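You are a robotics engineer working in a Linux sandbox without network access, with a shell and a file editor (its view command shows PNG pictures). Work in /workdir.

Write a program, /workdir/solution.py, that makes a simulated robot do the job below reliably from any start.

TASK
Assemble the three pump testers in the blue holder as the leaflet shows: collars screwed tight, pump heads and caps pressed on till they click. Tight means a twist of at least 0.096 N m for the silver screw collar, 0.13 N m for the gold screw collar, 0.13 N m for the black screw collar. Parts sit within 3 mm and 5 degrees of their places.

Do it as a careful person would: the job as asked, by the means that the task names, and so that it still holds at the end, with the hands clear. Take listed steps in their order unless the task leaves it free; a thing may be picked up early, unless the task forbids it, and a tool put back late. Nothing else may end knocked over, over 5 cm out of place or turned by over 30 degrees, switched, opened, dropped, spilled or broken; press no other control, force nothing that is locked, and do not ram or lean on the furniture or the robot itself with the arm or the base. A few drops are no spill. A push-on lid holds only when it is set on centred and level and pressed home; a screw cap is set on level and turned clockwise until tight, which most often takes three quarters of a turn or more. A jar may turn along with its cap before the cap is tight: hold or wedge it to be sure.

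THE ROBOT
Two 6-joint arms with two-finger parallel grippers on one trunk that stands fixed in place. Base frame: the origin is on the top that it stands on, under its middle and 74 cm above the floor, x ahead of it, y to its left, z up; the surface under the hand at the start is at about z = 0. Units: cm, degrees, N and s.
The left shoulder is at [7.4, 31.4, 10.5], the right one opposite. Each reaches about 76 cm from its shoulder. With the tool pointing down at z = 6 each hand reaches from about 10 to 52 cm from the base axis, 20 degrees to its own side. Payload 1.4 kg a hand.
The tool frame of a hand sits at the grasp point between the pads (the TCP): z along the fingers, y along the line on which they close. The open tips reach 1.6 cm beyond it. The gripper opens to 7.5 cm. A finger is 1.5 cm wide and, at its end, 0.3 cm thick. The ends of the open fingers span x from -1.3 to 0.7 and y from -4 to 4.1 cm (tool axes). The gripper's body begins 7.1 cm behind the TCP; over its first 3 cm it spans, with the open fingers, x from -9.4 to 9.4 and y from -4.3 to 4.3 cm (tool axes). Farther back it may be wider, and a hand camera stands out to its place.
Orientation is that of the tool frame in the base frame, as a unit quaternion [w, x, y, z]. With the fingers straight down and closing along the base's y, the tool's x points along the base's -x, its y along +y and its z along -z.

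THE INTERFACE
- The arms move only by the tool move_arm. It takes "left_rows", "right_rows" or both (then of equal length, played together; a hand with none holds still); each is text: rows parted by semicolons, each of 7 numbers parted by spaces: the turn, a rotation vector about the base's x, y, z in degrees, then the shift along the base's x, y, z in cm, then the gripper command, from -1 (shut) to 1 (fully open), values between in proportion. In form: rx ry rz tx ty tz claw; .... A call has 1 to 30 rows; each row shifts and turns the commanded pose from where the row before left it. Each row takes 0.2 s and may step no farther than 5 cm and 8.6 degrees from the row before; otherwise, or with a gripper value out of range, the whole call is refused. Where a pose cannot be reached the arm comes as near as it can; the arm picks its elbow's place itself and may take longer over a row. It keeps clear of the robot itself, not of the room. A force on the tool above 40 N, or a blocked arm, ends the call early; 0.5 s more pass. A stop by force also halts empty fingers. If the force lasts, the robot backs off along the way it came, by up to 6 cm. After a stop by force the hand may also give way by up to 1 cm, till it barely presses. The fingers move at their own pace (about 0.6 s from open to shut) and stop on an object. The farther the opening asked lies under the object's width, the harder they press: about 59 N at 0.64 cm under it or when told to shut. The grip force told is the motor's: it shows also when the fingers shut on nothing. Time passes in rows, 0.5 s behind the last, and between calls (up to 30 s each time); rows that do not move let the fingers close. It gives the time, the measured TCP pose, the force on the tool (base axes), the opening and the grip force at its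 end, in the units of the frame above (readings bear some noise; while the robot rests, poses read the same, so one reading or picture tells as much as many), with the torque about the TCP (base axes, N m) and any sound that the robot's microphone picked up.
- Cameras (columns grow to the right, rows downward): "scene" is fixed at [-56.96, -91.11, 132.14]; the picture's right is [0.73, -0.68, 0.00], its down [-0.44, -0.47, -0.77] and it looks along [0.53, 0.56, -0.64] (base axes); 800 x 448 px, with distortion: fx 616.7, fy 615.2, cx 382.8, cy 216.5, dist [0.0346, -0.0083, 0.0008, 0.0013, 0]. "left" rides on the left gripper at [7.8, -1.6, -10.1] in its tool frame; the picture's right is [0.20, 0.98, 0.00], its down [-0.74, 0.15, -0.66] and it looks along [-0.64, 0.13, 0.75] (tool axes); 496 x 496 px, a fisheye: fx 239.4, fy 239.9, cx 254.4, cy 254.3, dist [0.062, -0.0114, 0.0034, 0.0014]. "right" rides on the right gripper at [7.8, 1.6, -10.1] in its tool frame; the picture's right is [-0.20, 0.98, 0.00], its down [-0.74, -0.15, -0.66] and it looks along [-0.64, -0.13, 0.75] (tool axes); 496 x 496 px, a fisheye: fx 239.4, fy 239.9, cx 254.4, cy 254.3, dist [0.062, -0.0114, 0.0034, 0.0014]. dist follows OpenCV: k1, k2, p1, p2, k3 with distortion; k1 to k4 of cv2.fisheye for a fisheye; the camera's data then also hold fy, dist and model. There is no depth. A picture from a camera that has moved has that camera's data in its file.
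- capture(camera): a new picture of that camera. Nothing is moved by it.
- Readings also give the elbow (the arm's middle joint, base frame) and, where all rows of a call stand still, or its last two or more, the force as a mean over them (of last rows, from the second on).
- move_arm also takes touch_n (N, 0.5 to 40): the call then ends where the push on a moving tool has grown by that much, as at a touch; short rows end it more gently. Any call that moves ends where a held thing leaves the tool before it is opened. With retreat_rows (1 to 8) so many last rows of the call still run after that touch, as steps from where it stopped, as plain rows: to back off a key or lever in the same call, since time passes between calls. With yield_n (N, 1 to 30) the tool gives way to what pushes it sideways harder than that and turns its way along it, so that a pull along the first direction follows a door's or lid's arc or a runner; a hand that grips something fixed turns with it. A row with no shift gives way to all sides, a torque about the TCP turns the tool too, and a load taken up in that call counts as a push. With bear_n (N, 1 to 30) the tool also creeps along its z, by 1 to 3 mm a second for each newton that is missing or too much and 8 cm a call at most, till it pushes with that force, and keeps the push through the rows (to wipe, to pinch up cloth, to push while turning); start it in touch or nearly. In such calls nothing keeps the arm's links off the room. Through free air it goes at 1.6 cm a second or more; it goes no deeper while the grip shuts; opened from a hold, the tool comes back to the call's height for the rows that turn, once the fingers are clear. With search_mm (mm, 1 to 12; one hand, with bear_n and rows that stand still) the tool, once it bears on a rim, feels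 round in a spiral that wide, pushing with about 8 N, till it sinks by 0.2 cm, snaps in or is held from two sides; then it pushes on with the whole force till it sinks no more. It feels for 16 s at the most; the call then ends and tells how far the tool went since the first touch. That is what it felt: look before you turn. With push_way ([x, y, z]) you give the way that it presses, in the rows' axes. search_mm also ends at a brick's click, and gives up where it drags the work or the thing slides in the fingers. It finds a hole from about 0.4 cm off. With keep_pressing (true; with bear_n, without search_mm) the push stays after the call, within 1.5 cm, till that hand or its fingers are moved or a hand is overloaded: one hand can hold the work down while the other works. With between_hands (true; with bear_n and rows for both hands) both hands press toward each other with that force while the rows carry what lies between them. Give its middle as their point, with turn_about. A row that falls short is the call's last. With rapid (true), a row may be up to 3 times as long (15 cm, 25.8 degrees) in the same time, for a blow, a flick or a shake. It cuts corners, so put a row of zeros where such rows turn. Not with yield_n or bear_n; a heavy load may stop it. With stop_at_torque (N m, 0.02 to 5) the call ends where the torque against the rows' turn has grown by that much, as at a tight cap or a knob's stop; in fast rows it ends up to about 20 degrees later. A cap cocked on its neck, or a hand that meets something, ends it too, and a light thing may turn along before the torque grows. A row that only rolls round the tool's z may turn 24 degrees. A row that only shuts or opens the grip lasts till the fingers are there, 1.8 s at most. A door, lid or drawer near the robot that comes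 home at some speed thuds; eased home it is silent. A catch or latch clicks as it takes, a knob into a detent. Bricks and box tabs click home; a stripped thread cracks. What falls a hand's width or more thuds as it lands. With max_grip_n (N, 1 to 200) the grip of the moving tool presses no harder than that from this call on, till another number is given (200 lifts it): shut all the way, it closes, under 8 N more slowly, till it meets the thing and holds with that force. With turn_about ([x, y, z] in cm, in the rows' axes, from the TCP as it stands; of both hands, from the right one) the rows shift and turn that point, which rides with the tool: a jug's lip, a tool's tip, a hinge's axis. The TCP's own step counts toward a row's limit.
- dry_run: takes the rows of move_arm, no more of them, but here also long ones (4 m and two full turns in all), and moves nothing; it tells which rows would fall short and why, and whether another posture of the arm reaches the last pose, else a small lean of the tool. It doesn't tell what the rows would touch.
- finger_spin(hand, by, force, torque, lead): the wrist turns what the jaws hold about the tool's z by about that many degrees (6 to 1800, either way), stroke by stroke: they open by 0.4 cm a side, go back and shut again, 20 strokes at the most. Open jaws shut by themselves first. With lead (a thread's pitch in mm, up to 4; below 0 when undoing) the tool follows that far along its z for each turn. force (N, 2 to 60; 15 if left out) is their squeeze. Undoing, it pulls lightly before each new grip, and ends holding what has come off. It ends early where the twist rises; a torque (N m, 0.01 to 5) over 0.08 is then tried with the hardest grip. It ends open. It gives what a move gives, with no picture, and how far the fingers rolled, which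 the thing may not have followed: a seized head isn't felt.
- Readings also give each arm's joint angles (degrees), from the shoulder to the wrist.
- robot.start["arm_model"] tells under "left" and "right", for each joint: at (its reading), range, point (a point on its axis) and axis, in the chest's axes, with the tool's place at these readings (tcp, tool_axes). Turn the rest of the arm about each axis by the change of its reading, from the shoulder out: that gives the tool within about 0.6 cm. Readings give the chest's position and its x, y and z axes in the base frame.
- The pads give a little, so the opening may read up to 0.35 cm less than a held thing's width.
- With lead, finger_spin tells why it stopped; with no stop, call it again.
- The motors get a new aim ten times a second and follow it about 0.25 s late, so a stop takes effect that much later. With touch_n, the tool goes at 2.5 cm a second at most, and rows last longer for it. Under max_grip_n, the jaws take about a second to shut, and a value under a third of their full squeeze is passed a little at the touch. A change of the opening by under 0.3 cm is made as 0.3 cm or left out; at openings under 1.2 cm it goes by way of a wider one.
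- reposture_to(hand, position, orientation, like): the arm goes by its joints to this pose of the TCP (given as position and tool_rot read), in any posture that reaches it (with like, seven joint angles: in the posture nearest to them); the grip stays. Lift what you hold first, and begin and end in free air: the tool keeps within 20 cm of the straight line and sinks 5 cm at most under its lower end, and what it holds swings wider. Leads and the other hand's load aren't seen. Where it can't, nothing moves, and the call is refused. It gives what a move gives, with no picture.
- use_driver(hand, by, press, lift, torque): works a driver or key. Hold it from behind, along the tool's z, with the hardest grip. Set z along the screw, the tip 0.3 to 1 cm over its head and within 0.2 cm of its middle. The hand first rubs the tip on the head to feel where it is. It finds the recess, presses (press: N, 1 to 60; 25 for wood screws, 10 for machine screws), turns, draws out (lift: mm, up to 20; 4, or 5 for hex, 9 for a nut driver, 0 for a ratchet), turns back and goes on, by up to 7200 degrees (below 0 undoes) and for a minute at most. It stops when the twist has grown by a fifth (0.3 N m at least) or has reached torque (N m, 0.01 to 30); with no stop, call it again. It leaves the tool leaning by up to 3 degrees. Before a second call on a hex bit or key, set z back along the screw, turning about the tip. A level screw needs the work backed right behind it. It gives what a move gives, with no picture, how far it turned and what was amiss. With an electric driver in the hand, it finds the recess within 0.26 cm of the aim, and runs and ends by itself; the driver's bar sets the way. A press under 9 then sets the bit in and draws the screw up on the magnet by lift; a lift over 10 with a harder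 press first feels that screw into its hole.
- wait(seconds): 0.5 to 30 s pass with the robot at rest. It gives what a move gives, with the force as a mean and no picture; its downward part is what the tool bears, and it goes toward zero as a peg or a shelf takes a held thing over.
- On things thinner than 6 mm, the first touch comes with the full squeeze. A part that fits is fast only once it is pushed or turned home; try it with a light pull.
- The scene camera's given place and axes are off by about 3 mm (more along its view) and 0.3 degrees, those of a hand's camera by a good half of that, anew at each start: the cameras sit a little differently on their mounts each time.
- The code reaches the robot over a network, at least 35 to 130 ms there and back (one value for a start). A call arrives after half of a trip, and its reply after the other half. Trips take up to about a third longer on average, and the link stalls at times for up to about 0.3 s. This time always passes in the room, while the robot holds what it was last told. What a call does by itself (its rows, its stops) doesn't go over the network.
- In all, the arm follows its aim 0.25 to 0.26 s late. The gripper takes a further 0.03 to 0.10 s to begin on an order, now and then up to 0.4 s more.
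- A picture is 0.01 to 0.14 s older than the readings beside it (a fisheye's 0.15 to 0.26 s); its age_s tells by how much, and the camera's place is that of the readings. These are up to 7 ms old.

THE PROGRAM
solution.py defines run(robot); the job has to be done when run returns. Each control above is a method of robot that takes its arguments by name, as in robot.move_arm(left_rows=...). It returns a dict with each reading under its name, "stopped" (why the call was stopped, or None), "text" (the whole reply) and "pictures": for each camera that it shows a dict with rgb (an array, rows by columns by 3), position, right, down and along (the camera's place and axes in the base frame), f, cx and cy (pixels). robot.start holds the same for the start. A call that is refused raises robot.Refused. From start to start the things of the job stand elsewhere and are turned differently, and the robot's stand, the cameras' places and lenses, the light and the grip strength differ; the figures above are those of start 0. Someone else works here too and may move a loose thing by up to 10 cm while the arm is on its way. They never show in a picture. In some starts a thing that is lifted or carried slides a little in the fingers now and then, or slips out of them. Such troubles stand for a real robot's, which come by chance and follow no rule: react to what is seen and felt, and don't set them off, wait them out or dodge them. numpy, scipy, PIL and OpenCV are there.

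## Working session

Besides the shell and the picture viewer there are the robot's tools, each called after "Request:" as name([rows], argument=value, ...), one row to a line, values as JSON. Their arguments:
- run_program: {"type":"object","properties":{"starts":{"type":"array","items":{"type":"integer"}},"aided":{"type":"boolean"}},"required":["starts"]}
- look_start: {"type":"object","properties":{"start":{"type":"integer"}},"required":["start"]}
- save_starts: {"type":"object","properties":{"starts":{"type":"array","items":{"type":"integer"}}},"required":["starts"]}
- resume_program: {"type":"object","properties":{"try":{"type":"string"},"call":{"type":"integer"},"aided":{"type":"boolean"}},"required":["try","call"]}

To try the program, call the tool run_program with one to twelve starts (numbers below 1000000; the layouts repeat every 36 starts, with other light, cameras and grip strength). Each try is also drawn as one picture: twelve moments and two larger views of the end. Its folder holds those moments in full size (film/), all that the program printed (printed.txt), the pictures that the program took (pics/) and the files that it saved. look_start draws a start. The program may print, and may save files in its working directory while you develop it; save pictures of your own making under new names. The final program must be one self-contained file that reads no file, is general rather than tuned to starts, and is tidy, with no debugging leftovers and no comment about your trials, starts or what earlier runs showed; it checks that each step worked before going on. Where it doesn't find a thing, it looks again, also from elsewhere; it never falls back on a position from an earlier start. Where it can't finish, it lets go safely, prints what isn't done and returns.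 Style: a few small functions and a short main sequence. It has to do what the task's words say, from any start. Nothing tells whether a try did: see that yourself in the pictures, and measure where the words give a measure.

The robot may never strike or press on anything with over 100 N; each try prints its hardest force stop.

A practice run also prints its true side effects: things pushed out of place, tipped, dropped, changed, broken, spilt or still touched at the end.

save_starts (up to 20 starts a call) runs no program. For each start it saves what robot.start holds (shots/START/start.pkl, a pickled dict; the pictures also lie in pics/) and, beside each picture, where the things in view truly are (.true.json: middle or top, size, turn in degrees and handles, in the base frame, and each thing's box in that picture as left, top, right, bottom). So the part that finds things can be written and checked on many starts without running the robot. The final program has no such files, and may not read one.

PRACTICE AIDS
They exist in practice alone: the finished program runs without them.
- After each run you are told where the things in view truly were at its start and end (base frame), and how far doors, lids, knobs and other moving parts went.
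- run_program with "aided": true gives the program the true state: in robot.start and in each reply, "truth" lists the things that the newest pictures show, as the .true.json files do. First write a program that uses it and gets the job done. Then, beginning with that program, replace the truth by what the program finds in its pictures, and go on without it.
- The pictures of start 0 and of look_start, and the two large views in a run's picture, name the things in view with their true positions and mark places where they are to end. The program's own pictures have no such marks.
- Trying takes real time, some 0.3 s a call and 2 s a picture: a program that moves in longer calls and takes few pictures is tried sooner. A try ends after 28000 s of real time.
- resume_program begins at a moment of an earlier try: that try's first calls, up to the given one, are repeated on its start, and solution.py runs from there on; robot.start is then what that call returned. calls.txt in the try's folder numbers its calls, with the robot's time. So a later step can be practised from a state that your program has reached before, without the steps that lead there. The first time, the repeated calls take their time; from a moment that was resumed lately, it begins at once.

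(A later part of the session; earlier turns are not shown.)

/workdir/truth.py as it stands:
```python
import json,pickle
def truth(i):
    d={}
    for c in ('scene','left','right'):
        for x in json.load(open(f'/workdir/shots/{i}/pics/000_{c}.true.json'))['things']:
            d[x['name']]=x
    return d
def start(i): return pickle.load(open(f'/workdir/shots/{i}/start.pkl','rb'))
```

```bash
cd /workdir; cat src/f_plan.py src/h_main.py
```

```text
# ---------------------------------------------------------------- planning grasps

SPINS = np.arange(0, 360, 15) * DEG
PITCHES = np.arange(-125, 126, 5) * DEG
BEST_PITCH = {"bottle": 15, "pump": 30, "collar": 15, "head": 15, "cap": 55}
PLAY = 1.2  # how much wider than a part the fingers open


@dataclass
class Move:
    """One carry: the arm, its hold on the part where it lies, and the part's next place."""
    arm: Arm
    grasp: tuple
    pitch: float
    spin: float
    goal: Part
    score: float


def tool_pose(part, grasp, spin, pitch):
    """The tool's pose when it holds a part."""
    R = part.R @ attitude(spin, pitch) @ turn(2, grasp[2])
    return part.p + part.R[:, 2] * grasp[0] - R @ GRIP, R


def hold_room(cell, arm, part, p, R, width, rise, more=()):
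    """How safe tool poses on a part are (0 to 1), from its place up to a height above it."""
    rises = 0, rise / 2, rise
    stack = [other for other in cell.parts if other.tester is part.tester and (
        other.kind == part.kind or other.p is not None and norm((other.p - part.p)[:2]) < 1)]
    hand, solids = hand_balls(arm.side, width + PLAY), cell.solids(arm, stack) + list(more)
    hand = hand[hand[:, 3] > 0.46] if part.kind == "pump" else hand
    slack = np.min([arm.slack(inverse(arm.shoulder, p + UP * z, R)) for z in (-0.5, *rises)], 0)
    score = np.minimum(0.3 + slack / (9 * DEG), 1) * (slack > 0)
    for z in rises:
        left = score > 0
        score[left] = np.minimum(score[left], (arm.room(p[left] + UP * z, R[left], hand, solids) + 0.25) / 1.65)
    return np.maximum(score, 0)


def novelty(cell, arm, part, p, R):
    """A factor that counts against tool poses like those in which the part has given trouble."""
    factor = np.ones(len(p))
    for name, other, p0, R0 in cell.tried:
        if name == str(part) and other is arm:
            factor *= 1 - 0.4 * np.exp(-(norm(log(R @ R0.T)) / (20 * DEG)) ** 2) * (norm(p - p0) < 3)
    return factor


def hold_scores(cell, part, more=()):
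    """How good each hold (arm, grasp, spin, pitch) on a part is, for taking it from its place or setting it there."""
    spin, pitch = grid(SPINS, PITCHES).T
    best = BEST_PITCH[part.kind] * DEG
    scores = np.zeros((2, len(part.grasps()), len(spin)))
    for (a, arm), (g, grasp) in product(enumerate(cell.arms), enumerate(part.grasps())):
        p, R = tool_pose(part, grasp, spin, pitch)
        fits = (np.abs(R[:, 2, 1]) < 0.3) & (R[:, 2, 2] < 0.05) & (part.on_table or g == 0)
        fits &= np.cos(4 * spin) > 0.99 if (part.kind, g) == ("bottle", 0) else True
        fits &= np.abs(np.sin(pitch)) > 0.999 if grasp[2] else True
        fits &= np.abs(pitch - 20 * DEG) < 16 * DEG if part.kind == "collar" and not part.on_table else True
        if part.on_table:
            liking = (0.7 - 0.3 * R[:, 2, 2]) * (1 - np.abs(R[:, 2, 1])) * (1 - 0.15 * g)
        else:
            liking = np.maximum(1 - 0.7 * np.abs(pitch - best), 0.6 - 0.4 * np.abs(pitch + best))
        if fits.any():
            room = hold_room(cell, arm, part, p[fits], R[fits], grasp[1], part.rise, more)
            scores[a, g, fits] = room * np.maximum(liking[fits], 0) * novelty(cell, arm, part, p[fits], R[fits])
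    return scores.reshape(2, -1, len(SPINS), len(PITCHES))


def best_move(cell, here, there, goal):
    """The move with the best hold that suits two places. A standing round part may arrive spun any way."""
    apart = np.subtract.outer(SPINS, SPINS)[..., None]
    alike = np.cos(2 * apart) > 0.99 if goal.kind == "bottle" else np.ones(apart.shape)
    here, there = here[:, :, :, None], there[:, :, None]
    both = (0.8 * np.minimum(here, there) + 0.2 * here * there) * alike
    arm, grasp, spin, _, pitch = np.unravel_index(both.argmax(), both.shape)
    return Move(cell.arms[arm], goal.grasps()[grasp], PITCHES[pitch], SPINS[spin], goal, both.max())


def free_spots(cell, part, count=45):
    """Copies of a part that rest on the bare table, well away from all else."""
    spots = RANDOM.uniform((16, cell.holder[1] - 45, 1), (40, cell.holder[1] + 45, 1), (60 * count, 3))
    room = np.min([solid.distance(spots) for solid in cell.furniture() + cell.part_solids([part])], 0)
    nearest = max([np.eye(3), turn(1, np.pi / 2), turn(1, np.pi)], key=lambda R: -abs(R[2, 2] - part.R[2, 2]))
    stances = [nearest, nearest, np.eye(3)] + [turn(1, np.pi / 2)] * int(part.R[2, 2] < -0.5)
    spots = spots[np.argsort(-np.minimum(room, 7.5), kind="stable")][:count]
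    return [part.resting(spot, turn(2, RANDOM.uniform(0, 2 * np.pi)) @ stances[k % len(stances)])
            for k, spot in enumerate(spots)]


def direct_move(cell, part):
    seat = part.seated(cell)
    return best_move(cell, hold_scores(cell, part), hold_scores(cell, seat), seat)


def relay_move(cell, part, more=()):
    """The best move to a spot on the table from which the part is easier to seat."""
    seat, moves = part.seated(cell), []
    here, there = hold_scores(cell, part), hold_scores(cell, seat)
    for spot in free_spots(cell, part):
        at = hold_scores(cell, spot, more)
        moves.append(best_move(cell, here, at, spot))
        onward = best_move(cell, at, there, seat).score + 0.05 * at.max()
        moves[-1].score = 0.5 * min(moves[-1].score, onward) + 0.1 * moves[-1].score * onward
    return max(moves, key=lambda move: move.score)


def choose(cell, parts):
    """Of the parts of one step, the one that is best taken next, and its move."""
    options = [(part, direct_move(cell, part)) for part in parts]
    if max(move.score for _, move in options) < 0.42:
        options += [(part, relay_move(cell, part)) for part in parts if part.kind != "pump"]
    part, move = max(options, key=lambda option: option[1].score)
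    if move.score <= 0:
        raise Trouble(f"no way to take hold of the {part}")
    return part, move


def hemmed_in(cell):
    """A small part that is better moved out of its corner before the testers stand in the way, and that move."""
    testers = [solid for part in cell.parts for solid in part.seated(cell).solids()]
    for part in cell.parts:
        if part.kind != "bottle" and part.p is not None and part.on_table:
            later = hold_scores(cell, part, testers).max()
            if later < 0.4 and hold_scores(cell, part).max() > later + 0.12:
                return part, relay_move(cell, part, testers)
    return None


def placing(cell, arm, goal):
    """The best way for the arm to bring the part that it holds to a goal: its score, and the goal spun to suit."""
    spun = goal.R @ turn(2, SPINS[::12] if goal.kind == "bottle" else SPINS)
    R = spun @ arm.held.R.T
    p = goal.p - R @ arm.held.p
    way = np.nan_to_num(norm(inverse(arm.shoulder, p, R) - arm.joints()))
    scores = hold_room(cell, arm, goal, p, R, arm.width, goal.rise) * (1 - 0.04 * way) * (1 - np.abs(R[:, 2, 1]))
    scores *= novelty(cell, arm, goal, p, R)
    return scores.max(), Part(goal.kind, goal.tester, goal.p, spun[scores.argmax()])


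# ---------------------------------------------------------------- the job

def explore(cell):
    """Calibrates both arms on the holder, then finds the leaflet and the parts."""
    find_holder(cell)
    for arm in cell.arms:
        calibrate_arm(cell, arm)
        survey(cell, arm, table_points(cell, arm), cell.views)
    for view in cell.views:
        edges = fit_holder(cell, view, np.repeat([0.5 * DEG, 0.3], 3))[1]
        view.edges = edges if len(edges) > 100 else []
    calibrate(cell, matching_rays(cell.views))
    find_leaflet(cell)
    for part in cell.parts:
        if part.kind == "pump":
            part.go(part.racked(cell))
    find_parts(cell, [part for part in cell.parts if part.p is None], cell.views)
    cell.unknown_height = 0


def search(cell, part):
    """Looks for a lost part, first round where it was and then all over the table."""
    cell.unknown_height = part.tester.height + 0.4 if part.kind == "bottle" else 4
    views = []
    for radius in (13, 25, 200):
        for arm in sorted(cell.arms, key=lambda arm: norm(arm.shoulder - part.last_seen) if part.last_seen is not None else 0):
            points = table_points(cell, arm)
            if part.last_seen is not None:
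                points = points[norm((points - part.last_seen)[:, :2]) < radius]
            if len(points) > 8:
                survey(cell, arm, points, views)
        find_parts(cell, [part], views, part.fell or radius > 13)
        if part.p is not None:
            cell.unknown_height = 0
            return
    raise Hopeless(f"the {part} is not to be found")


def back_off(cell):
    """After a trouble: lifts the working hand clear, and puts down what it holds."""
    for arm in cell.arms:
        if np.abs(arm.joints() - parked(arm)).max() < 8 * DEG:
            continue
        arm.push(*arm.pose(), 0)
        if not arm.part and arm.opening == 0:
            arm.grip(max(arm.width, 2) + PLAY)
        p, R = arm.pose()
        rises = np.arange(0.5, arm.part.seated(cell).rise + 1 if arm.part else 5, 0.5)
        rises = rises[arm.slack(inverse(arm.shoulder, p + rises[:, None] * UP, R)) > 0]
        if len(rises):
            arm.shift(rises.max() * UP)
        if part := arm.part:
            check_hold(cell, arm, arm.look())
            spots = [part.racked(cell)] if part.kind == "pump" else free_spots(cell, part)
            set_down(cell, arm, max(spots, key=lambda spot: placing(cell, arm, spot)[0]))


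def next_move(cell, parts):
    """Makes one carry toward getting the parts of a step seated."""
    for part in cell.parts:
        if part.p is None:
            search(cell, part)
    early = hemmed_in(cell) if not any(part.done for part in cell.parts) else None
    part, move = early or choose(cell, parts)
    pick(cell, part, move)
    if move.goal.on_table:
        set_down(cell, move.arm, move.goal)
    else:
        seat(cell, move.arm, part)


def assemble(cell):
    """Works through the leaflet's steps, and tries again where something goes wrong."""
    troubled = False
    for _ in range(45):
        if not (left := [part for part in cell.parts if not part.done]):
            return
        try:
            if troubled:
                back_off(cell)
            troubled = False
            next_move(cell, [part for part in left if part.kind == left[0].kind])
        except Trouble as trouble:
            print(f"Trying again: {trouble}.")
            troubled = True
    raise Hopeless("too many tries")


def wind_up(cell):
    """Puts down what is still held, and parks both arms."""
    for _ in range(3):
        try:
            back_off(cell)
            for arm in cell.arms:
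                cell.park(arm)
            return
        except Trouble as trouble:
            print(f"While clearing the hands: {trouble}.")


def run(robot):
    cell = Cell(robot)
    cell.parts = [Part(kind, tester) for kind in KINDS for tester in TESTERS]
    try:
        explore(cell)
        assemble(cell)
    except (Trouble, Hopeless) as trouble:
        print(f"Stopping: {trouble}.")
    wind_up(cell)
    left = [str(part) for part in cell.parts if not part.done]
    print("Not done: " + ", ".join(left) if left else "All three testers are assembled.")
```

```bash
cd /workdir; cat src/g_skills.py; cat tr.py; cat dev_solution.py
```

```text
# ---------------------------------------------------------------- taking a part

SQUEEZE = {"bottle": 35, "pump": 25, "collar": 55, "head": 55, "cap": 15}


def locate(cell, part, view):
    """Corrects a part's place from a close picture; tells whether the picture shows it."""
    hiding = cell.furniture() + cell.part_solids([part])
    reach = 1.5 if part.on_table else 0.7
    ranges, steps = [reach * MOTIONS[0], reach * MOTIONS[1]], [25, 25]
    if part.kind == "bottle" or abs(part.R[2, 2]) < 0.5:
        ranges, steps = ranges + [20 * DEG * MOTIONS[5]], steps + [9]
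    seen, score = fit(part, view, ranges, steps, hiding)
    if score + 0.45 * paint_fit(seen, view) < 0.36:
        return False
    part.go(seen)
    orient(cell, part, [view])
    return True


def hover(cell, part, move, height):
    """Takes the open fingers over a part; gives the tool's pose for the grasp."""
    p, R = tool_pose(part, move.grasp, move.spin, move.pitch)
    cell.tried.append((str(part), move.arm, p, R))
    move.arm.opening = move.grasp[1] + PLAY
    cell.go(move.arm, p + height * UP, R)
    return p, R


def approach(cell, part, move):
    """Brings the open fingers round a part; gives the picture from just above, and whether it showed the part."""
    arm, height = move.arm, min(part.rise, 5)
    planned = hover(cell, part, move, height)
    view = arm.look()
    if not (seen := locate(cell, part, view)) and part.on_table:
        raise part.lost("is not where it was")
    p, R = tool_pose(part, move.grasp, move.spin, move.pitch)
    if norm(p - planned[0]) > 1.2 or norm(log(R @ planned[1].T)) > 15 * DEG:
        raise Trouble(f"the {part} lies otherwise than thought")
    arm.settle(p + height * UP, R, 0.3, 2)
    arm.settle(p, R, 0.12, 3)
    if norm(arm.miss(p, R)[:3]) > 0.45:
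        raise Trouble(f"the fingers are held up on their way to the {part}")
    return view, seen


def measure_hold(cell, arm, part, before):
    """Sees how a part sits in the fingers; the picture from before the grasp helps to tell the depth."""
    view = arm.look()
    p, R = arm.pose()
    level, across = unit(np.cross(UP, R[:, 1])), R[:, 1]
    centred = part.moved(sideways(across * ((p - part.middle) @ across)))
    seen = fit(centred, view, [sideways(0.45 * level), sideways(0.12 * across)], (13, 3), cell.furniture())[0]
    along = (seen.p - centred.p) @ level
    slopes = [ray @ level / ray[2] for ray in p + R @ GRIP - [before.t, view.t]]
    best, up = np.linalg.lstsq([[1, -slopes[0]], [1, -slopes[1]], [0, 0.75]], [0, along, 0], rcond=None)[0]
    part.go(seen.moved(sideways((best - along) * level + up * UP)))
    arm.hold(part)


def pick(cell, part, move):
    """Grips a part and lifts it clear."""
    arm, rise = move.arm, part.rise
    view, seen = approach(cell, part, move)
    across = tool_pose(part, move.grasp, move.spin, move.pitch)[1][:, 1]
    arm.grip(0, SQUEEZE[part.kind])
    if not -0.5 < arm.width - move.grasp[1] < 0.2:
        raise Trouble(f"the fingers do not hold the {part}") if seen else part.lost("is gone", fell=True)
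    if not part.engaged:
        part.go(part.moved(np.r_[0, 0, 0, np.cross(across, arm.pose()[1][:, 1])]))
        measure_hold(cell, arm, part, view)
        arm.shift(rise * UP)


def check_hold(cell, arm, view):
    """Sees whether the part has slid or swung in the fingers, and notes it if so."""
    part, (p, R) = arm.part, arm.pose()
    hiding = cell.part_solids([part])
    swing = np.r_[np.cross(R[:, 1], part.middle - p - R @ GRIP), R[:, 1]]
    slide = 2.5 if part.kind == "bottle" else 1.2
    near = fit(part, view, [sideways(0.08 * R[:, 1]), 0.15 * MOTIONS[2], 1.5 * DEG * swing], (3, 5, 3), hiding)[1]
    seen, score = fit(part, view, [slide * MOTIONS[2], 24 * DEG * swing], (41, 25), hiding)
    if score < max(1.15 * near + 0.03, 0.28):
        return False
    part.go(seen)
    arm.hold(part)
    return True


# ---------------------------------------------------------------- seating a part

REST = {"bottle": 0, "pump": 0, "collar": 0.6, "head": 0.1, "cap": 0.1}  # above its seat, before it is fastened
HOPS = sorted(grid(range(-4, 5), range(-2, 3)), key=lambda hop: norm(hop * vec(1, 1.6)))[:21]
COIL = np.arange(57) / 14
SPIRAL = (0.2 + 0.12 * COIL)[:, None] * (COIL > 0)[:, None] * turn(2, 2 * np.pi * COIL)[..., 0]
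STIRS = [SPIRAL[k + 1:k + 15] - SPIRAL[k] for k in range(0, 56, 14)]
TOUCH = 2.5
SCREWING_SQUEEZE = 21  # the fingers slip before the thread can come to harm


def as_seen(cell, view, part):
    """A part that is fixed to the holder, moved to where a picture shows the holder to be."""
    nudge, edges = fit_holder(cell, view, np.repeat([0.3 * DEG, 0.2], 3))
    Rc, t = nudged(view, nudge * (len(edges) > 25))
    return Part(part.kind, part.tester, view.t + view.R @ Rc.T @ (part.p - t), part.R)


def carry(cell, arm, goal):
    """Takes the held part over a goal; gives the goal, spun to suit the hold."""
    for _ in range(3):
        score, spun = placing(cell, arm, goal)
        if score <= 0:
            raise Trouble(f"no room to put the {goal} down as it is held")
        cell.go(arm, *arm.bringing(spun, goal.rise))
        if not check_hold(cell, arm, arm.look()):
            return spun
    raise Trouble(f"the {goal} does not stay still in the fingers")


def lower(arm, goal, floor):
    """Lowers the held part over a goal till it rests on something or gets to a floor; gives its height."""
    height, before = (arm.part.p - goal.p)[2], np.inf
    while floor < height < before - 0.25:
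        arm.line(*arm.bringing(goal, height - 0.1), 0.25, TOUCH, FADE[4:])
        height, before = (arm.part.p - goal.p)[2], height
    return height


def peck(arm, goal, gate, drop):
    """Lands the held part from just above an edge, and rubs a light part round on it; gives the spot where it ends."""
    arm.settle(*arm.bringing(goal, gate + 0.5))
    floor = gate - 0.5 * drop - 0.35
    height = landed = lower(arm, goal, floor)
    for offsets in STIRS if goal.kind in KINDS[2:] else ():
        if height < floor or height < min(landed - 0.4, gate - 0.4 * drop):
            break
        arm.stir(offsets)
        goal = goal.moved(sideways((arm.part.p - goal.p) * vec(1, 1, 0)))
        height = (arm.part.p - goal.p)[2]
        if height < landed - 0.25:
            height = lower(arm, goal, floor)
    return goal


def feel_in(cell, arm, goal, gate, drop, play):
    """Gets the held part past an edge, trying ever farther to the side; gives the goal as it was felt."""
    upright = arm.bringing(goal)[1]
    arm.settle(*arm.bringing(goal, gate + 0.5), 0.3, 2)
    seen = as_seen(cell, arm.look(), goal)
    for k, hop in enumerate(HOPS[:7] if play > 0.3 else HOPS):
        aim = peck(arm, seen.moved(sideways(play * hop @ [np.cross(UP, upright[:, 1]), upright[:, 1]])), gate, drop)
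        if play > 0.3 or k % 3 == 2 or (arm.part.p - aim.p)[2] < gate - drop / 2:
            check_hold(cell, arm, arm.look())
        if (arm.part.p - aim.p)[2] < gate - drop / 2:
            return aim
        if norm(log(arm.bringing(goal)[1] @ upright.T)) > 8 * DEG:
            raise Trouble(f"the {goal} has tilted in the fingers")
        arm.line(*arm.bringing(aim, gate + 0.5), fade=[0])
    raise Trouble(f"the {goal} does not go in")


def insert(cell, arm, goal):
    """Lowers the held part till it rests in its seat; gives the seat as it was felt."""
    rest = REST[goal.kind]
    cell.tried.append((str(goal), arm, *arm.bringing(goal)))
    arm.grip(0, max(SQUEEZE[goal.kind], 36))
    for gate in goal.gates():
        felt = feel_in(cell, arm, goal, *gate)
    if lower(arm, felt, rest - 0.5) > rest + 0.45:
        arm.line(*arm.bringing(felt, rest), 0.5, 8)
    if (arm.part.p - felt.p)[2] > rest + 0.9:
        raise Trouble(f"the {goal} does not go all the way down")
    return felt


def press(arm, goal):
    """Pushes the held part down harder and harder till it clicks."""
    p, R = arm.bringing(goal)
    for force in range(6, 43, 3):
        stopped = arm.push(vec(*p[:2], arm.pose()[0][2]), R, force)
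        if "snap" in arm.reply["text"] or "click" in arm.reply["text"]:
            return
        if stopped:
            break
    raise Trouble(f"the {goal} does not click")


def stroke(arm, axis, p, R, start, end, twist):
    """Turns the gripped collar clockwise; gives the angle reached, and whether the collar withstands the twist."""
    angle, width, firm, wary = start, arm.width, 0, 0
    while angle > end + DEG and firm < 3 and arm.width > width - 0.3:
        ahead = max(angle - (4 if wary else 20) * DEG, end)
        arm.orbit(axis, p, R, angle, ahead, 2.5)
        angle, lag = ahead, (arm.aim - arm.motors - arm.bias)[5] * STIFFNESS[5]
        wary = 6 if min(lag, arm.moment[2]) > 0.17 else max(wary - 1, 0)
        firm += min(lag, arm.moment[2]) > twist
    return angle, firm >= 2


def screw(cell, arm, collar):
    """Turns the gripped collar, stroke by stroke, till it is tight; a stop that comes early is tried again."""
    arm.part, collar.engaged = None, True
    (p, R), axis, width = arm.pose(), collar.p, collar.tester.collar
    angles = np.arange(-240, 241, 5) * DEG
    T = turn(2, angles)
    blocked = angles[hold_room(cell, arm, collar, axis + T @ (p - axis), T @ R, width, 0.6) < 0.4]
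    last, first = blocked[blocked < 0].max() + 5 * DEG, blocked[blocked > 0].min() - 5 * DEG
    start, stops, limit = 0.0, 0, collar.turned + 1300 * DEG
    while collar.turned < limit and first - last > 30 * DEG:
        arm.grip(0, SCREWING_SQUEEZE + np.clip(collar.turned - 14.5, 0, 6))
        if not -0.5 < arm.width - width < 0.2:
            raise Trouble(f"the fingers do not hold the {collar}")
        end, tight = stroke(arm, axis, p, R, start, last, 0.1 + 1.4 * collar.tester.twist)
        sunk = 0.3 / (2 * np.pi) * np.diff(np.minimum(collar.turned + vec(0, start - end), 4 * np.pi))[0]
        collar.turned, p, stops = collar.turned + start - end, p - sunk * UP, tight * (stops + 1)
        if stops > (0 if collar.turned > 650 * DEG else 2):
            return
        arm.push(*arm.pose(), 0)
        arm.grip(width + PLAY)
        arm.orbit(axis, p, R, end, start := first)
        arm.settle(axis + turn(2, first) @ (p - axis), turn(2, first) @ R, 0.12, 3)
    raise Trouble(f"the {collar} does not get tight")


def release(arm, part):
    """Eases off, opens the fingers and draws them up off the part."""
    arm.push(*arm.pose(), 0)
    arm.grip(arm.width + PLAY)
    arm.shift(min(part.rise, 4) * UP)


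def confirm(cell, arm, part):
    """Checks that the part shows at its seat, if need be from other sides."""
    for _ in range(4):
        view = arm.look()
        ranges, hiding = [0.5 * MOTIONS[2], sideways(0.2 * view.R[:, 0])], cell.furniture() + cell.part_solids([part])
        seen, score = fit(as_seen(cell, view, part), view, ranges, (11, 5), hiding)
        if score > 0.26 and score + 0.45 * paint_fit(seen, view) > 0.37:
            return
        move = direct_move(cell, part)
        hover(cell, part, move, min(part.rise, 4))
        arm = move.arm
    raise part.lost("does not show at its seat", fell=True)


def seat(cell, arm, part):
    """Brings the gripped part to its seat and fastens it there."""
    goal = part.seated(cell)
    felt = part if part.engaged else insert(cell, arm, carry(cell, arm, goal))
    if part.kind == "collar":
        screw(cell, arm, part)
    elif part.kind in ("head", "cap"):
        press(arm, felt)
    release(arm, goal)
    part.go(goal)
    confirm(cell, arm, part)
    part.done = True


def set_down(cell, arm, spot):
    """Stands or lays the held part on the table, or hangs a pump back in its rack."""
    part, spot = arm.part, carry(cell, arm, spot)
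    if spot.on_table:
        arm.settle(*arm.bringing(spot, 0.6), 0.15, 3)
        lower(arm, spot, -1.5)
        spot = part.resting(part.middle, spot.R)
    else:
        insert(cell, arm, spot)
    release(arm, spot)
    part.go(spot)
"""dev tracing of core"""
import sys,time,pickle,copy,traceback,io
import numpy as np, core, dv, aid
from core import *
np.set_printoptions(linewidth=200,suppress=True,precision=2)
G=dict(cell=None,robot=None,shots=[],out=None)
def P(*a):
    r=G['robot']
    if G['out'] is None: G['out']=open('trace.txt','w')
    print(f'[{r.n} {r.clock:.0f}]',*a,file=G['out'],flush=True)
def B(*a):
    P(*a); print(f'[{G["robot"].n} {G["robot"].clock:.0f}]',*a,flush=True)
def caller(k=2): return sys._getframe(k).f_code.co_name
def off():
    T=G['robot'].truth; c=G['cell']
    if 'off' not in G and 'short dip tube pump' in T and c.leaflet is not None: G['off']=aid.true_holder(T)-c.holder*vec(1,1,0)
    return G.get('off',np.zeros(3))
def terr(part,R=None):
    x=G['robot'].truth.get(aid.name(part))
    if not x or part.p is None: return ''
    d=np.array(x['centre'])-off()-part.middle
    s=f'T-B {d}'
    if R is not None: s+=f' (along {d@unit(np.cross(UP,R[:,1])):.2f} across {d@R[:,1]:.2f})'
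    return s+f' tilt {x["tilt"]}/{np.degrees(np.arccos(np.clip(part.R[2,2],-1,1))):.0f}'+(' OLD' if x['n']<G['robot'].n-1 else '')
def wrap(owner,name,after=None,before=None):
    if 'db' in sys.modules: return
    f=getattr(owner,name)
    def g(*a,**k):
        c=caller()
        if before: before(c,*a,**k)
        r=f(*a,**k)
        if after: after(c,r,*a,**k)
        return r
    setattr(owner,name,g)
def light(cell):
    c=copy.copy(cell); c.views=[]; b=io.BytesIO(); dv.P(b).dump(c); return b.getvalue()
def a_look(c,v,arm):
    v.n=G['robot'].n
    G['shots'].append(dict(n=v.n,caller=c,cell=light(G['cell']),arm=arm.name,view={k:x for k,x in v.__dict__.items() if k not in('rgb','arm')},truth=copy.deepcopy(G['robot'].truth),off=off(),part=G.get('part')))
    P('look',c,arm.name)
wrap(Arm,'look',a_look)
FIT=core.fit
def a_fit(c,r,part,view,ranges,steps,hiding=()):
    if c in('orient',) or not hasattr(view,'n'): return
    R=view.arm.pose()[1]; d=r[0].middle-part.middle
    P(f'  fit {c} {part} score {r[1]:.2f} paint {paint_fit(r[0],view):.2f} moved {d} rot {log(r[0].R@part.R.T)/DEG}',terr(r[0],R))
wrap(core,'fit',a_fit)
wrap(core,'orient',lambda c,r,cell,part,views:part.kind in('bottle','cap') and P(f'  orient {part} {part.sureness:.1f}'))
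wrap(Arm,'settle',lambda c,r,arm,p,R,*a:P(f'   settle {c} {p} miss {arm.miss(p,R)[:3]} rot {arm.miss(p,R)[3:]/DEG} lines {G.pop("lines",0)} bias {arm.bias/DEG}'))
def a_line(c,r,arm,p,R,pace=0,force=0,*a,**k):
    if c=='settle': G['lines']=G.get('lines',0)+1
    else: P(f'   line {c} {p} f {force} miss {arm.miss(p,R)[:3]} rot {arm.miss(p,R)[3:]/DEG} F {arm.force} w {arm.width}',arm.reply.get('heard',''))
wrap(Arm,'line',a_line)
wrap(Arm,'push',lambda c,r,arm,p,R,force:P(f'   push {c} f {force} at {arm.pose()[0]} miss {arm.miss(p,R)[:3]} rot {arm.miss(p,R)[3:]/DEG} F {arm.force} w {arm.width}',arm.reply.get('heard','')))
wrap(Arm,'travel',lambda c,r,arm,p,R,s:P(f'   travel {arm.name} {p} miss {arm.miss(p,R)[:3]} q {arm.motors/DEG}'))
wrap(Arm,'grip',lambda c,r,arm,*a:P(f'   grip {c} {a} w {arm.width} f {arm.reply[arm.name+"_finger_force"]}'))
def a_orbit(c,r,arm,axis,p,R,a,b,force=0,**o):
    T=turn(2,b); m=arm.miss(axis+T@(p-axis),T@R)
    P(f'    orbit {b/DEG:.0f} lag {(arm.aim-arm.motors-arm.bias)[5]*10:.2f} Mz {arm.moment[2]:.2f} miss {m[:3]} rot {m[3:]/DEG} F {arm.force} w {arm.width}')
wrap(Arm,'orbit',a_orbit)
def a_seen(c,r,cell,view,part):
    e=core.fit_holder(cell,view,np.repeat([0.3*DEG,0.2],3))[1]
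    R=view.arm.pose()[1]; L=np.array([unit(np.cross(UP,R[:,1])),R[:,1],UP]); extra=''
    if 0:
        b=[x for x in cell.parts if x.kind=='bottle' and x.tester is part.tester][0]; b=b.placed(r.p-part.p,np.eye(3))
        f,sc=FIT(b,view,[sideways(0.4*L[0]),sideways(0.4*L[1])],(9,9),cell.furniture()+[s for x in cell.parts if x.tester is part.tester and x.kind==part.kind for s in x.solids()])
        extra=f'bottlefit {L@(f.p-b.p)} {sc:.2f}'
    P(f'  as_seen {c} shift {L@(r.p-part.p)} edges {len(e)}',extra)
wrap(core,'as_seen',a_seen)
def b_pick(c,cell,part,m):
    G['part']=cell.parts.index(part); G['hops']=0; G['t']=G['robot'].clock
    n=G['robot'].n; dv.save(dict(cell=light(cell),n=n,truth=G['robot'].truth,off=off()),f'ck_{n}.pkl'); save()
    P(f'PICK {part} {m.arm.name} at {part.middle} grasp {part.grasps().index(m.grasp)} pitch {m.pitch/DEG:.0f} spin {m.spin/DEG:.0f} score {m.score:.2f}','RELAY '+str(m.goal.middle) if m.goal.on_table else '',terr(part))
wrap(core,'pick',before=b_pick)
def rel(arm):
    part=arm.part; x=G['robot'].truth.get(aid.name(part))
    if not x: return ''
    R=arm.pose()[1]; L=np.array([unit(np.cross(UP,R[:,1])),R[:,1],UP])
    return f'TRUE {L@(np.array(x["centre"])-off()-part.seated(G["cell"]).middle)} tilt {x["tilt"]}'+(' OLD' if x['n']<G['robot'].n-1 else '')
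def a_peck(c,r,arm,goal,gate,drop):
    R=arm.pose()[1]; d=arm.part.p-goal.p; ok=d[2]<gate-drop/2; G['hops']+=not ok
    P(f'  PECK {goal} gate {gate:.2f} -> {d[2]-gate:.2f} {ok} stirs {G.pop("stirs",0)} off along {d@unit(np.cross(UP,R[:,1])):.2f} across {d@R[:,1]:.2f}',rel(arm))
wrap(core,'peck',a_peck)
def a_stir(c,r,arm,o): G['stirs']=G.get('stirs',0)+1; P('   stir',arm.part.p,rel(arm))
wrap(Arm,'stir',a_stir)
wrap(core,'lower',lambda c,r,arm,goal,floor:P(f'   lower {c} -> {r:.2f}',rel(arm)))
wrap(core,'measure_hold',lambda c,r,cell,arm,part,b:P(f'  HOLD {part} held {arm.held.p}',terr(part,arm.pose()[1])))
wrap(core,'check_hold',lambda c,r,*a:r and P('  SLID'))
def a_seat(c,r,cell,arm,part):
    P(f'DONE {part} hops {G["hops"]} time {G["robot"].clock-G["t"]:.0f}',terr(part))
    G.setdefault('sum',[]).append(f'{part.tester.bottle[0]}{part.kind[:2]}{G["hops"]}')
wrap(core,'seat',a_seat)
wrap(core,'search',before=lambda c,cell,part:P('SEARCH',part),after=lambda c,r,cell,part:P('FOUND',part,part.middle,terr(part)))
def a_explore(c,r,cell):
    P('holder',cell.holder,'off',off(),'leaflet',cell.leaflet,len(cell.views))
    for p in cell.parts: P('  ',p,None if p.p is None else p.middle,terr(p),'%.1f'%p.sureness)
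wrap(core,'explore',a_explore)
wrap(Cell,'__init__',lambda c,r,cell,robot:G.update(cell=cell))
class Abort(Exception): pass
def cprint(*a):
    B(*a); G['troubles']=G.get('troubles',0)+a[0].startswith('Trying')
    if G['troubles']>G.get('most',6) or G['robot'].clock>2600: raise Abort
if 'db' not in sys.modules: core.print=cprint
def save(): pickle.dump(G['shots'],open('shots.pkl','wb'))
def guard(f):
    def run(robot):
        robot=G['robot']=dv.Spy(robot); robot.say=P; t=time.process_time()
        try: f(robot)
        except Abort: B('DEV ABORT')
        except Exception: traceback.print_exc(file=sys.stdout)
        finally: dv.dump(robot); save(); B(*G.get('sum',[]),'cpu %.0f'%(time.process_time()-t))
    return run
def unlight(b,robot=None):
    class U(pickle.Unpickler):
        def persistent_load(s,i): return robot
    return U(io.BytesIO(b)).load()
def resume(path,robot):
    d=dv.load(path); robot.n=d['n']; robot.truth=d['truth']; G['off']=d['off']; G['cell']=unlight(d['cell'],robot); return G['cell']
import sys;sys.path.insert(0,'/workdir')
import core,tr
run=tr.guard(core.run)
```

```bash
cd /workdir; grep -l search_mm *.py src_old*/* runs/*/solution.py 2>/dev/null; ls runs; cat dv.py aid.py; for r in runs/02[2-7]*; do echo $r $(tail -n 1 $r/trace.txt | cut -c1-200); done
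```

```text
runs/007_start8/solution.py
runs/008_start8/solution.py
003_start0
004_start17
004_start8
005_start0
005_start19
005_start27
005_start33
005_start6
005_start8
006_start19
006_start33
006_start8
007_start8
008_start8
009_start8
010_start8
011_start8
012_start8
013_start8
014_start8
015_start8
016_start1
016_start13
016_start15
016_start2
016_start20
016_start25
016_start3
016_start31
016_start32
016_start4
016_start5
016_start7
017_start1
017_start19
017_start8
018_start19
018_start8
019_start19
019_start8
020_start20
020_start8
021_start20
022_start19
022_start8
023_start19
023_start8
024_start19
025_start19
026_start8
027_start42
027_start44
027_start62
027_start67
"""dev helpers: spy on the robot, checkpoints"""
import pickle, io, time, os, numpy as np
class Spy:
    def __init__(s, robot):
        s.robot=robot; s.start=robot.start; s.Refused=robot.Refused; s.n=0; s.log=[]; s.truth={}; s.clock=0; s.say=print
        s.note(robot.start)
    def note(s,r):
        t=r.get('truth')
        if t:
            for x in (t['things'] if isinstance(t,dict) else t): s.truth[x['name']]=dict(x,n=s.n)
        if 'clock' in r: s.clock=r['clock']
    def __getattr__(s,name):
        if name.startswith('__'): raise AttributeError(name)
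        f=getattr(s.robot,name)
        def call(**k):
            r=f(**k); s.n+=1; s.note(r)
            s.log.append(dict(n=s.n,name=name,args=k,r={a:b for a,b in r.items() if a!='pictures'}))
            if name!='capture':
                odd=[l for l in r['text'].split('\n') if l.strip() and not l.startswith(('left_','right_','chest','clock')) and 'joints allow' not in l and not l.startswith('stops so far')]
                if odd or r['stopped']: s.say('  !!','|'.join(odd),'| stopped:',r['stopped'])
            return r
        return call
class P(pickle.Pickler):
    def persistent_id(s,o): return 'robot' if isinstance(o,Spy) else None
    def reducer_override(s,o):
        if isinstance(o,np.ndarray) and o.dtype==np.float32 and o.ndim==3 and o.shape[2]==3 and o.shape[0]>400:
            import cv2
            return unpng,(cv2.imencode('.png',o.astype(np.uint8))[1].tobytes(),)
        return NotImplemented
def unpng(b):
    import cv2
    return cv2.imdecode(np.frombuffer(b,np.uint8),1).astype(np.float32)
def save(obj,path):
    with open(path,'wb') as f: P(f).dump(obj)
def load(path,robot=None):
    class U(pickle.Unpickler):
        def persistent_load(s,i): return robot
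    with open(path,'rb') as f: return U(f).load()
def checkpoint(cell,name,**extra):
    r=cell.robot
    save(dict(cell=cell,n=r.n,truth=r.truth,**extra),f'ck_{name}.pkl')
    print(f'CHECKPOINT {name} call {r.n} clock {r.clock}',flush=True)
def restore(path,robot):
    d=load(path,robot); robot.n=d['n']; robot.truth=d['truth']; return d
def dump(robot): pickle.dump(robot.log,open('log.pkl','wb'))
from core import *
NAMES={}
for t in TESTERS:
    NAMES.update({('bottle',t):f'{t.bottle} tester bottle',('pump',t):f'{t.pump} dip tube pump',('collar',t):f'{t.colour} screw collar',('head',t):f'{t.colour} pump head',('cap',t):f'{t.colour} rimmed cap'})
def name(part): return NAMES[part.kind,part.tester]
def true_holder(T): return vec(*T['short dip tube pump']['centre'][:2],0)-vec(6.4,25,0)
def regauge(cell,T):
    h=true_holder(T); d=h[:2]-cell.holder[:2]
    cell.holder[:2]+=d
    for a in cell.arms: a.calibration[22:24]+=d
    for v in cell.views: v.R,v.t=v.arm.camera(v.motors,v.arm.calibration)
def set_part(part,x,capyaw=None):
    c=np.array(x['centre'],float); part.R=turn(2,x['yaw']*DEG); part.p=vec(c[0],c[1],0)
    if part.kind=='pump': part.p[2]=RACK_TOP
    if part.kind=='bottle': part.R=part.R@turn(2,np.pi/2)
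    if part.kind=='cap':
        part.R=turn(2,x['yaw']*DEG if capyaw is None else capyaw)@turn(1,np.pi/2); part.p=vec(c[0],c[1],part.sections()[0][0])-2.5*part.R[:,2]
def fill(cell,T):
    cell.parts=[Part(k,t) for k in KINDS for t in TESTERS]
    for p in cell.parts:
        if name(p) in T: set_part(p,T[name(p)])
    if 'tester leaflet' in T:
        x=T['tester leaflet']; yaw=(x['yaw']+90)*DEG
        cell.leaflet=vec(x['centre'][0]-9.6*np.cos(yaw),x['centre'][1]-9.6*np.sin(yaw),yaw)
    cell.unexplored=[]
runs/022_start19 [5 6] cpu 0
runs/022_start8 [5 6] cpu 0
runs/023_start19 [960 1640] cbo0 sbo2 fbo0 spu0 fpu0 cpu0 sco0 cco0 fco0 she0 fhe0 che1 cca1 sca0 fca0 cpu 47
runs/023_start8 [988 1732] sbo0 fbo0 cbo0 spu0 fpu0 cpu0 sco1 cco0 fco2 che0 fhe1 cpu 47
runs/024_start19 [696 1157] cpu 6
runs/025_start19 [712 1290] cpu 2
runs/026_start8
runs/027_start42 [850 1498] sbo0 cbo0 fbo12 spu0 fpu0 cpu1 fco0 cco0 cpu 80
runs/027_start44 [213 355] cpu 50
runs/027_start62 [1490 2685] cbo11 sbo18 fbo15 spu0 cpu0 fpu0 fco1 cco0 sco1 cpu 57
runs/027_start67 [898 1514] fbo1 cbo1 sbo1 spu0 fpu0 cpu0 sco0 cco0 fco0 fhe0 she0 cpu 84tail: cannot open 'runs/026_start8/trace.txt' for reading: No such file or directory
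```

```bash
cd /workdir; grep -h -E "PICK|DONE|Trying" runs/027_start67/trace.txt | cut -c1-170 | head -50; ls runs/027_start67 | head -50; cat xp.py | head -60
```

```text
[98 146] PICK foundation bottle left at [15.25  5.27  4.6 ] grasp 0 pitch 15 spin 90 score 0.99  T-B [-0.16  0.1   0.  ] tilt 0/0
[139 236] DONE foundation bottle hops 1 time 91 T-B [0. 0. 0.] tilt 0/0
[139 236] PICK cleanser bottle left at [26.25  0.02  5.3 ] grasp 0 pitch 15 spin 0 score 0.99  T-B [-0.06 -0.15  0.  ] tilt 0/0
[180 305] DONE cleanser bottle hops 1 time 68 T-B [0.  0.1 0. ] tilt 0/0
[180 305] PICK serum bottle left at [ 16.5  -20.23   4.1 ] grasp 0 pitch 25 spin 180 score 0.87  T-B [-0.01  0.2   0.  ] tilt 0/0
[224 384] DONE serum bottle hops 1 time 79 T-B [-0.  0.  0.] tilt 0/0
[224 384] PICK serum pump left at [37.69 43.27  8.45] grasp 0 pitch 30 spin 0 score 1.00  T-B [-0.    0.    0.05] tilt 0/0
[265 446] DONE serum pump hops 0 time 62 T-B [-0.   -0.1  -0.05] tilt 0/0
[265 446] PICK foundation pump left at [37.69 55.27  7.95] grasp 0 pitch 30 spin 0 score 1.00  T-B [-0.    0.    0.05] tilt 0/0
[306 510] DONE foundation pump hops 0 time 64 T-B [-0.1   0.   -0.05] tilt 0/0
[306 510] PICK cleanser pump left at [37.69 49.27  7.25] grasp 0 pitch 30 spin 0 score 1.00  T-B [-0.    0.    0.05] tilt 0/0
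[345 571] DONE cleanser pump hops 0 time 61 T-B [-0.1  -0.   -0.05] tilt 0/0
[345 571] PICK serum collar left at [34.   -7.98  0.9 ] grasp 0 pitch 15 spin 240 score 0.99  T-B [-0.01 -0.05  0.  ] tilt 0/0
[469 772] DONE serum collar hops 0 time 201 T-B [-0.  0.  0.] tilt 0/0
[469 772] PICK cleanser collar left at [34.75 -2.73  0.9 ] grasp 0 pitch 15 spin 0 score 0.99  T-B [0.24 0.1  0.  ] tilt 0/0
[580 948] DONE cleanser collar hops 0 time 176 T-B [ 0. -0.  0.] tilt 0/0
[580 948] PICK foundation collar right at [ 6.25 -6.98  0.9 ] grasp 0 pitch 35 spin 135 score 0.71  T-B [0.04 0.15 0.  ] tilt 0/0
[742 1230] DONE foundation collar hops 0 time 282 T-B [0. 0. 0.] tilt 0/0
[742 1230] PICK foundation head left at [35.75 67.02  0.8 ] grasp 0 pitch 15 spin 0 score 0.99  T-B [ 0.14 -0.05  0.  ] tilt 0/0
[781 1298] DONE foundation head hops 0 time 68 T-B [0.1 0.  0. ] tilt 0/0
[781 1298] PICK serum head left at [17.5  32.77  0.8 ] grasp 0 pitch 10 spin 60 score 0.88  T-B [-0.01  0.    0.  ] tilt 0/0
[821 1357] Trying again: the serum head does not click.
[836 1380] PICK serum head left at [26.37 49.7   0.8 ] grasp 0 pitch 15 spin 0 score 0.99  T-B [-0.29 -0.33  0.  ] tilt 0/0
[876 1445] DONE serum head hops 0 time 65 T-B [-0.  0.  0.] tilt 0/0
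[876 1445] PICK cleanser head right at [12.5  27.02  0.8 ] grasp 0 pitch 45 spin 135 score 0.24  T-B [ 0.09 -0.05  0.  ] tilt 0/0
[879 1463] Trying again: the right arm was stopped on its way: None.
[881 1464] PICK cleanser head right at [12.5  27.02  0.8 ] grasp 0 pitch 45 spin 135 score 0.14  T-B [ 0.09 -0.05  0.  ] tilt 0/0
[882 1471] Trying again: the right arm was stopped on its way: None.
[884 1473] PICK cleanser head right at [12.5  27.02  0.8 ] grasp 0 pitch 45 spin 135 score 0.09  T-B [ 0.09 -0.05  0.  ] tilt 0/0
[889 1484] Trying again: the fingers are held up on their way to the cleanser head.
[891 1486] PICK cleanser head right at [12.22 26.94  0.8 ] grasp 0 pitch 45 spin 135 score 0.04  T-B [ 0.17 -0.17  0.  ] tilt 0/0
[892 1494] Trying again: the right arm was stopped on its way: None.
[894 1496] PICK cleanser head right at [12.22 26.94  0.8 ] grasp 0 pitch 45 spin 135 score 0.02  T-B [ 0.17 -0.17  0.  ] tilt 0/0
[895 1504] Trying again: the right arm was stopped on its way: None.
[897 1506] PICK cleanser head right at [12.22 26.94  0.8 ] grasp 0 pitch 45 spin 135 score 0.01  T-B [ 0.17 -0.17  0.  ] tilt 0/0
[898 1514] Trying again: the right arm was stopped on its way: None.
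calls.txt
ck_139.pkl
ck_180.pkl
ck_224.pkl
ck_265.pkl
ck_306.pkl
ck_345.pkl
ck_469.pkl
ck_580.pkl
ck_742.pkl
ck_781.pkl
ck_836.pkl
ck_876.pkl
ck_881.pkl
ck_884.pkl
ck_891.pkl
ck_894.pkl
ck_897.pkl
ck_98.pkl
film
film.png
log.pkl
pics
printed.txt
shots.pkl
solution.py
trace.txt
from core import *
import dv,aid,traceback,sys
from truth import truth
np.set_printoptions(linewidth=200,suppress=True,precision=2)
def show(arm,tag,p=None,R=None):
    P,Q=arm.pose(); r=arm.reply
    print(f'{tag} [{arm.robot.n}] p',P,*(('err',P-p,'rot',log(Q@R.T)/DEG) if p is not None else ()),'aim-m',forward(arm.nominal,arm.aim)[0]-forward(arm.nominal,arm.motors)[0],'F',arm.force,'M',arm.moment,'w',arm.width,r[arm.name+'_finger_force'],flush=True)
def snap(cell,arm,tag,part=None):
    v=arm.look(); cell.shots.append((tag,cell.robot.n,v))
    x=cell.robot.truth.get(aid.name(part)) if part else None
    print('   snap',tag,cell.robot.n,*((x['centre'],x['yaw'],x['tilt'],x['foot_top_z'],'old' if x['n']!=cell.robot.n else '') if x else ()),flush=True)
    return v
def carried(arm,part,hold):
    p,R=arm.pose(); return p+R@hold[0],R@hold[1]
def xpick(cell,part,move,force,rise):
    arm=move.arm; cell.take_turn(arm)
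    p,R=tool_pose(part,(part.p,part.R),move.spin,move.pitch)
    arm.opening=part.hold_width+1.6
    top=max(s[2] for s in part.sections())-part.hold_height+0.7+1 if part.kind!='cap' else 4
    arm.travel(p+UP*top,R,cell.solids(arm)); show(arm,'hover',p+UP*top,R)
    arm.settle(p+UP*top,R); show(arm,'settled',p+UP*top,R); snap(cell,arm,f'{part} over',part)
    arm.line(p+UP*0.3,R); show(arm,'down',p+UP*.3,R)
    arm.settle(p,R); show(arm,'settled',p,R); snap(cell,arm,f'{part} at',part)
    arm.grip(0,force); show(arm,'gripped',p,R); snap(cell,arm,f'{part} gripped',part)
    P,Q=arm.pose(); t=(part.p-P)@Q; t[1]=0; hold=(t,Q.T@part.R)
    b=part.balls(); arm.load=np.c_[b[:,:3]@hold[1].T+hold[0],b[:,3]]; arm.tip=hold[0]
    arm.line(P+UP*rise,Q); show(arm,'lifted',P+UP*rise,Q); snap(cell,arm,f'{part} lifted',part)
    slipped(cell,arm,part,hold)
    part.p=None
    return hold
def slipped(cell,arm,part,hold):
    x=cell.robot.truth[aid.name(part)]; p,R=carried(arm,part,hold); S=np.array(part.sections()); mid=p+R[:,2]*(S[:,1].min()+S[:,2].max())/2
    d=x['centre']-mid; print('   believed',mid,'truth-believed',d)
    if x['n']==cell.robot.n and abs(d[2])>0.35:
        hold[0][:]+=d@arm.pose()[1]; arm.load[:,:3]+=d@arm.pose()[1]; print('   SLIP'); return True
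def goal_pose(part,move,hold):
    R=move.goal[1]@attitude(move.goal_spin,move.pitch)
    return move.goal[0]-R@hold[0],R
def xhover(cell,part,move,hold,up):
    arm=move.arm; p,R=goal_pose(part,move,hold)
    arm.travel(p+UP*(up+0.6),R,cell.solids(arm)); show(arm,'hover',p+UP*(up+.6),R)
    for _ in range(2):
        arm.settle(p+UP*up,R); show(arm,'settled',p+UP*up,R); snap(cell,arm,f'{part} hover',part)
        if not slipped(cell,arm,part,hold): break
        p,R=goal_pose(part,move,hold)
    return p,R
def steps(arm,p,R,zs,free):
    for z in zs:
        m=arm.step(p+UP*z,R,z>free); show(arm,f'z{z:.2f} tipmiss {m}',p+UP*z,R)
def upgrade(cell,robot):
    cell.robot=robot
    for a in cell.arms:
        a.robot=robot; a.upright=getattr(a,'upright',None)
        if not hasattr(a,'bias'): a.bias,a.friction,a.doubt,a.tip=np.zeros(6),FRICTION.copy(),np.ones(6),np.zeros(3)
def xrelease(cell,part,move,up=4):
    arm=move.arm; arm.grip(part.hold_width+1.6); arm.load=np.zeros((0,4)); arm.tip=np.zeros(3); show(arm,'released'); part.p,part.R=move.goal
    arm.shift(UP*up); show(arm,'up'); snap(cell,arm,f'{part} done',part)
def guard(f):
    def run(robot):
        robot=dv.Spy(robot)
```

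```bash
cd /workdir; grep -n -B3 -A6 search_mm runs/008_start8/solution.py | head -50; grep -h -i -E "search|spiral|felt|sank" runs/007_start8/printed.txt runs/008_start8/printed.txt | cut -c1-260 | head -20; grep -h -E "PECK|stir|lower|as_seen|HOLD" runs/027_start67/trace.txt | sed -n '/serum head/,$p' | cut -c1-170 | head -70
```

```text
12-            for z in (2.8,2.2,1.2,0.3,0):
13-                arm.line(p+UP*z,R,pace=0.4); show(arm,f'z{z}',p+UP*z,R)
14-        elif k==1:
15:            arm.send([arm.aim]*3,bear_n=6,search_mm=4,push_way=[0,0,-1]); show(arm,'search',p,R)
16-            arm.send([arm.aim]*3); show(arm,'zero',p,R)
17-        else:
18-            arm.settle(p+vec(0.2,0.15,3.4),R);show(arm,'off',p,R)
19:            arm.send([arm.aim]*3,bear_n=6,search_mm=4,push_way=[0,0,-1]); show(arm,'search',p,R)
20-            arm.send([arm.aim]*3); show(arm,'zero',p,R)
21-        snap(cell,arm,f'{part} in',part)
22-        xrelease(cell,part,move)
23-    dv.checkpoint(cell,'bottles')
  [184 268.2s] {'bear_n': 6, 'search_mm': 4, 'push_way': [0, 0, -1]} the right tool went since the first touch: [0.08, -0.06, 0.01] | stopped: None
search [184] p [31.54 -2.21  7.61] err [ 0.15 -0.21  0.13] rot [ 1.67 -0.83  1.03] aim-m [-0.04  0.4   4.09] F [0.2 1.9 6.9] M [-0.28  0.02 -0.05] w 3.5 17.6
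[789 1312]   HOLD serum head held [ 0.07 -0.12  1.8 ] T-B [-0.43 -0.11 -0.06] (along 0.30 across 0.32) tilt 0/0
[797 1322]   as_seen feel_in shift [-0.1  -0.04  0.05] edges 62 
[799 1327]    line lower [31.14 26.78 13.63] f 2.5 miss [0.11 0.02 0.21] rot [-0.03 -0.45  0.06] F [ 0.3 -1.1  0.3] w 1.38 
[800 1328]    line lower [31.14 26.78 13.31] f 2.5 miss [ 0.18 -0.03  0.38] rot [-0.2  -1.05  0.03] F [ 1.8 -0.4  1.2] w 1.38 
[801 1330]    line lower [31.14 26.78 12.84] f 2.5 miss [ 0.14 -0.05 -0.06] rot [-0.15 -0.54  0.28] F [ 0.7 -0.2  3. ] w 1.38 
[801 1330]    lower peck -> 0.46 TRUE [0.3  0.29 0.8 ] tilt 0
[802 1334]    stir [31.4  26.8  11.12] TRUE [0.12 0.2  0.8 ] tilt 0
[803 1337]    stir [31.42 26.74 11.11] TRUE [0.17 0.11 0.8 ] tilt 1
[804 1341]    stir [31.54 26.73 11.14] TRUE [0.09 0.06 0.8 ] tilt 0
[805 1344]    stir [31.61 26.71 11.12] TRUE [0.   0.01 0.8 ] tilt 0
[805 1344]   PECK serum head gate 0.85 -> -0.38 True stirs 4 off along -0.15 across -0.17 TRUE [0.   0.01 0.8 ] tilt 0
[808 1347]    line lower [31.35 26.7  12.81] f 2.5 miss [ 0.15  0.01 -0.1 ] rot [-0.   -0.12  0.28] F [1.5 0.3 4.8] w 1.36 
[808 1347]    lower insert -> 0.47 TRUE [0.17 0.1  0.8 ] tilt 1
[832 1375]    line lower [26.44 49.6   1.9 ] f 2.5 miss [0.22 0.12 0.27] rot [ 0.42 -0.44 -0.02] F [0.9 0.7 0.1] w 1.36 
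[833 1377]    line lower [26.44 49.6   1.53] f 2.5 miss [ 0.25  0.1  -0.07] rot [ 0.43 -0.56 -0.26] F [ 0.  -0.2  4.7] w 1.36 
[833 1377]    lower set_down -> -0.18 TRUE [-20.82  10.18 -10.5 ] tilt 5
[845 1395]   HOLD serum head held [ 0.13 -0.24  1.87] T-B [-0.24 -0.09 -0.04] (along 0.25 across -0.01) tilt 0/0
[854 1408]   as_seen feel_in shift [-0.08  0.06  0.01] edges 91 
[859 1420]    line lower [31.2  27.17 13.67] f 2.5 miss [ 0.33 -0.09  0.4 ] rot [-0.21 -1.1   0.08] F [-0.4 -0.1 -0.4] w 1.39 
[860 1422]    line lower [31.2  27.17 13.17] f 2.5 miss [ 0.16 -0.07 -0.01] rot [-0.14 -0.54  0.08] F [ 0.6 -0.1  1.4] w 1.39 
[860 1422]    lower peck -> 0.72 TRUE [0.24 0.21 0.8 ] tilt 1
[861 1425]    stir [31.46 26.86 11.34] TRUE [0.01 0.23 0.8 ] tilt 1
[862 1429]    stir [31.54 26.84 11.32] TRUE [-0.07  0.27  0.8 ] tilt 1
[863 1432]    stir [31.62 26.75 10.87] TRUE [-0.21  0.23  0.3 ] tilt 1
[864 1434]    line lower [31.43 27.14 12.62] f 2.5 miss [0.15 0.06 0.12] rot [ 0.24 -0.77  0.06] F [-0.5  1.2  0.2] w 1.39 
[864 1434]    lower peck -> 0.04 TRUE [-0.12  0.19  0.1 ] tilt 1
[864 1434]   PECK serum head gate 0.85 -> -0.81 True stirs 3 off along -0.12 across -0.03 TRUE [-0.12  0.19  0.1 ] tilt 1
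[867 1437]    line lower [31.43 27.14 12.4 ] f 2.5 miss [ 0.06  0.04 -0.08] rot [ 0.35 -0.64 -0.14] F [ 0.7 -0.1  2.4] w 1.39 
[867 1437]    lower insert -> 0.03 TRUE [-0.12  0.19  0.1 ] tilt 1
[876 1445]   as_seen confirm shift [-0.01  0.06  0.03] edges 90 
```

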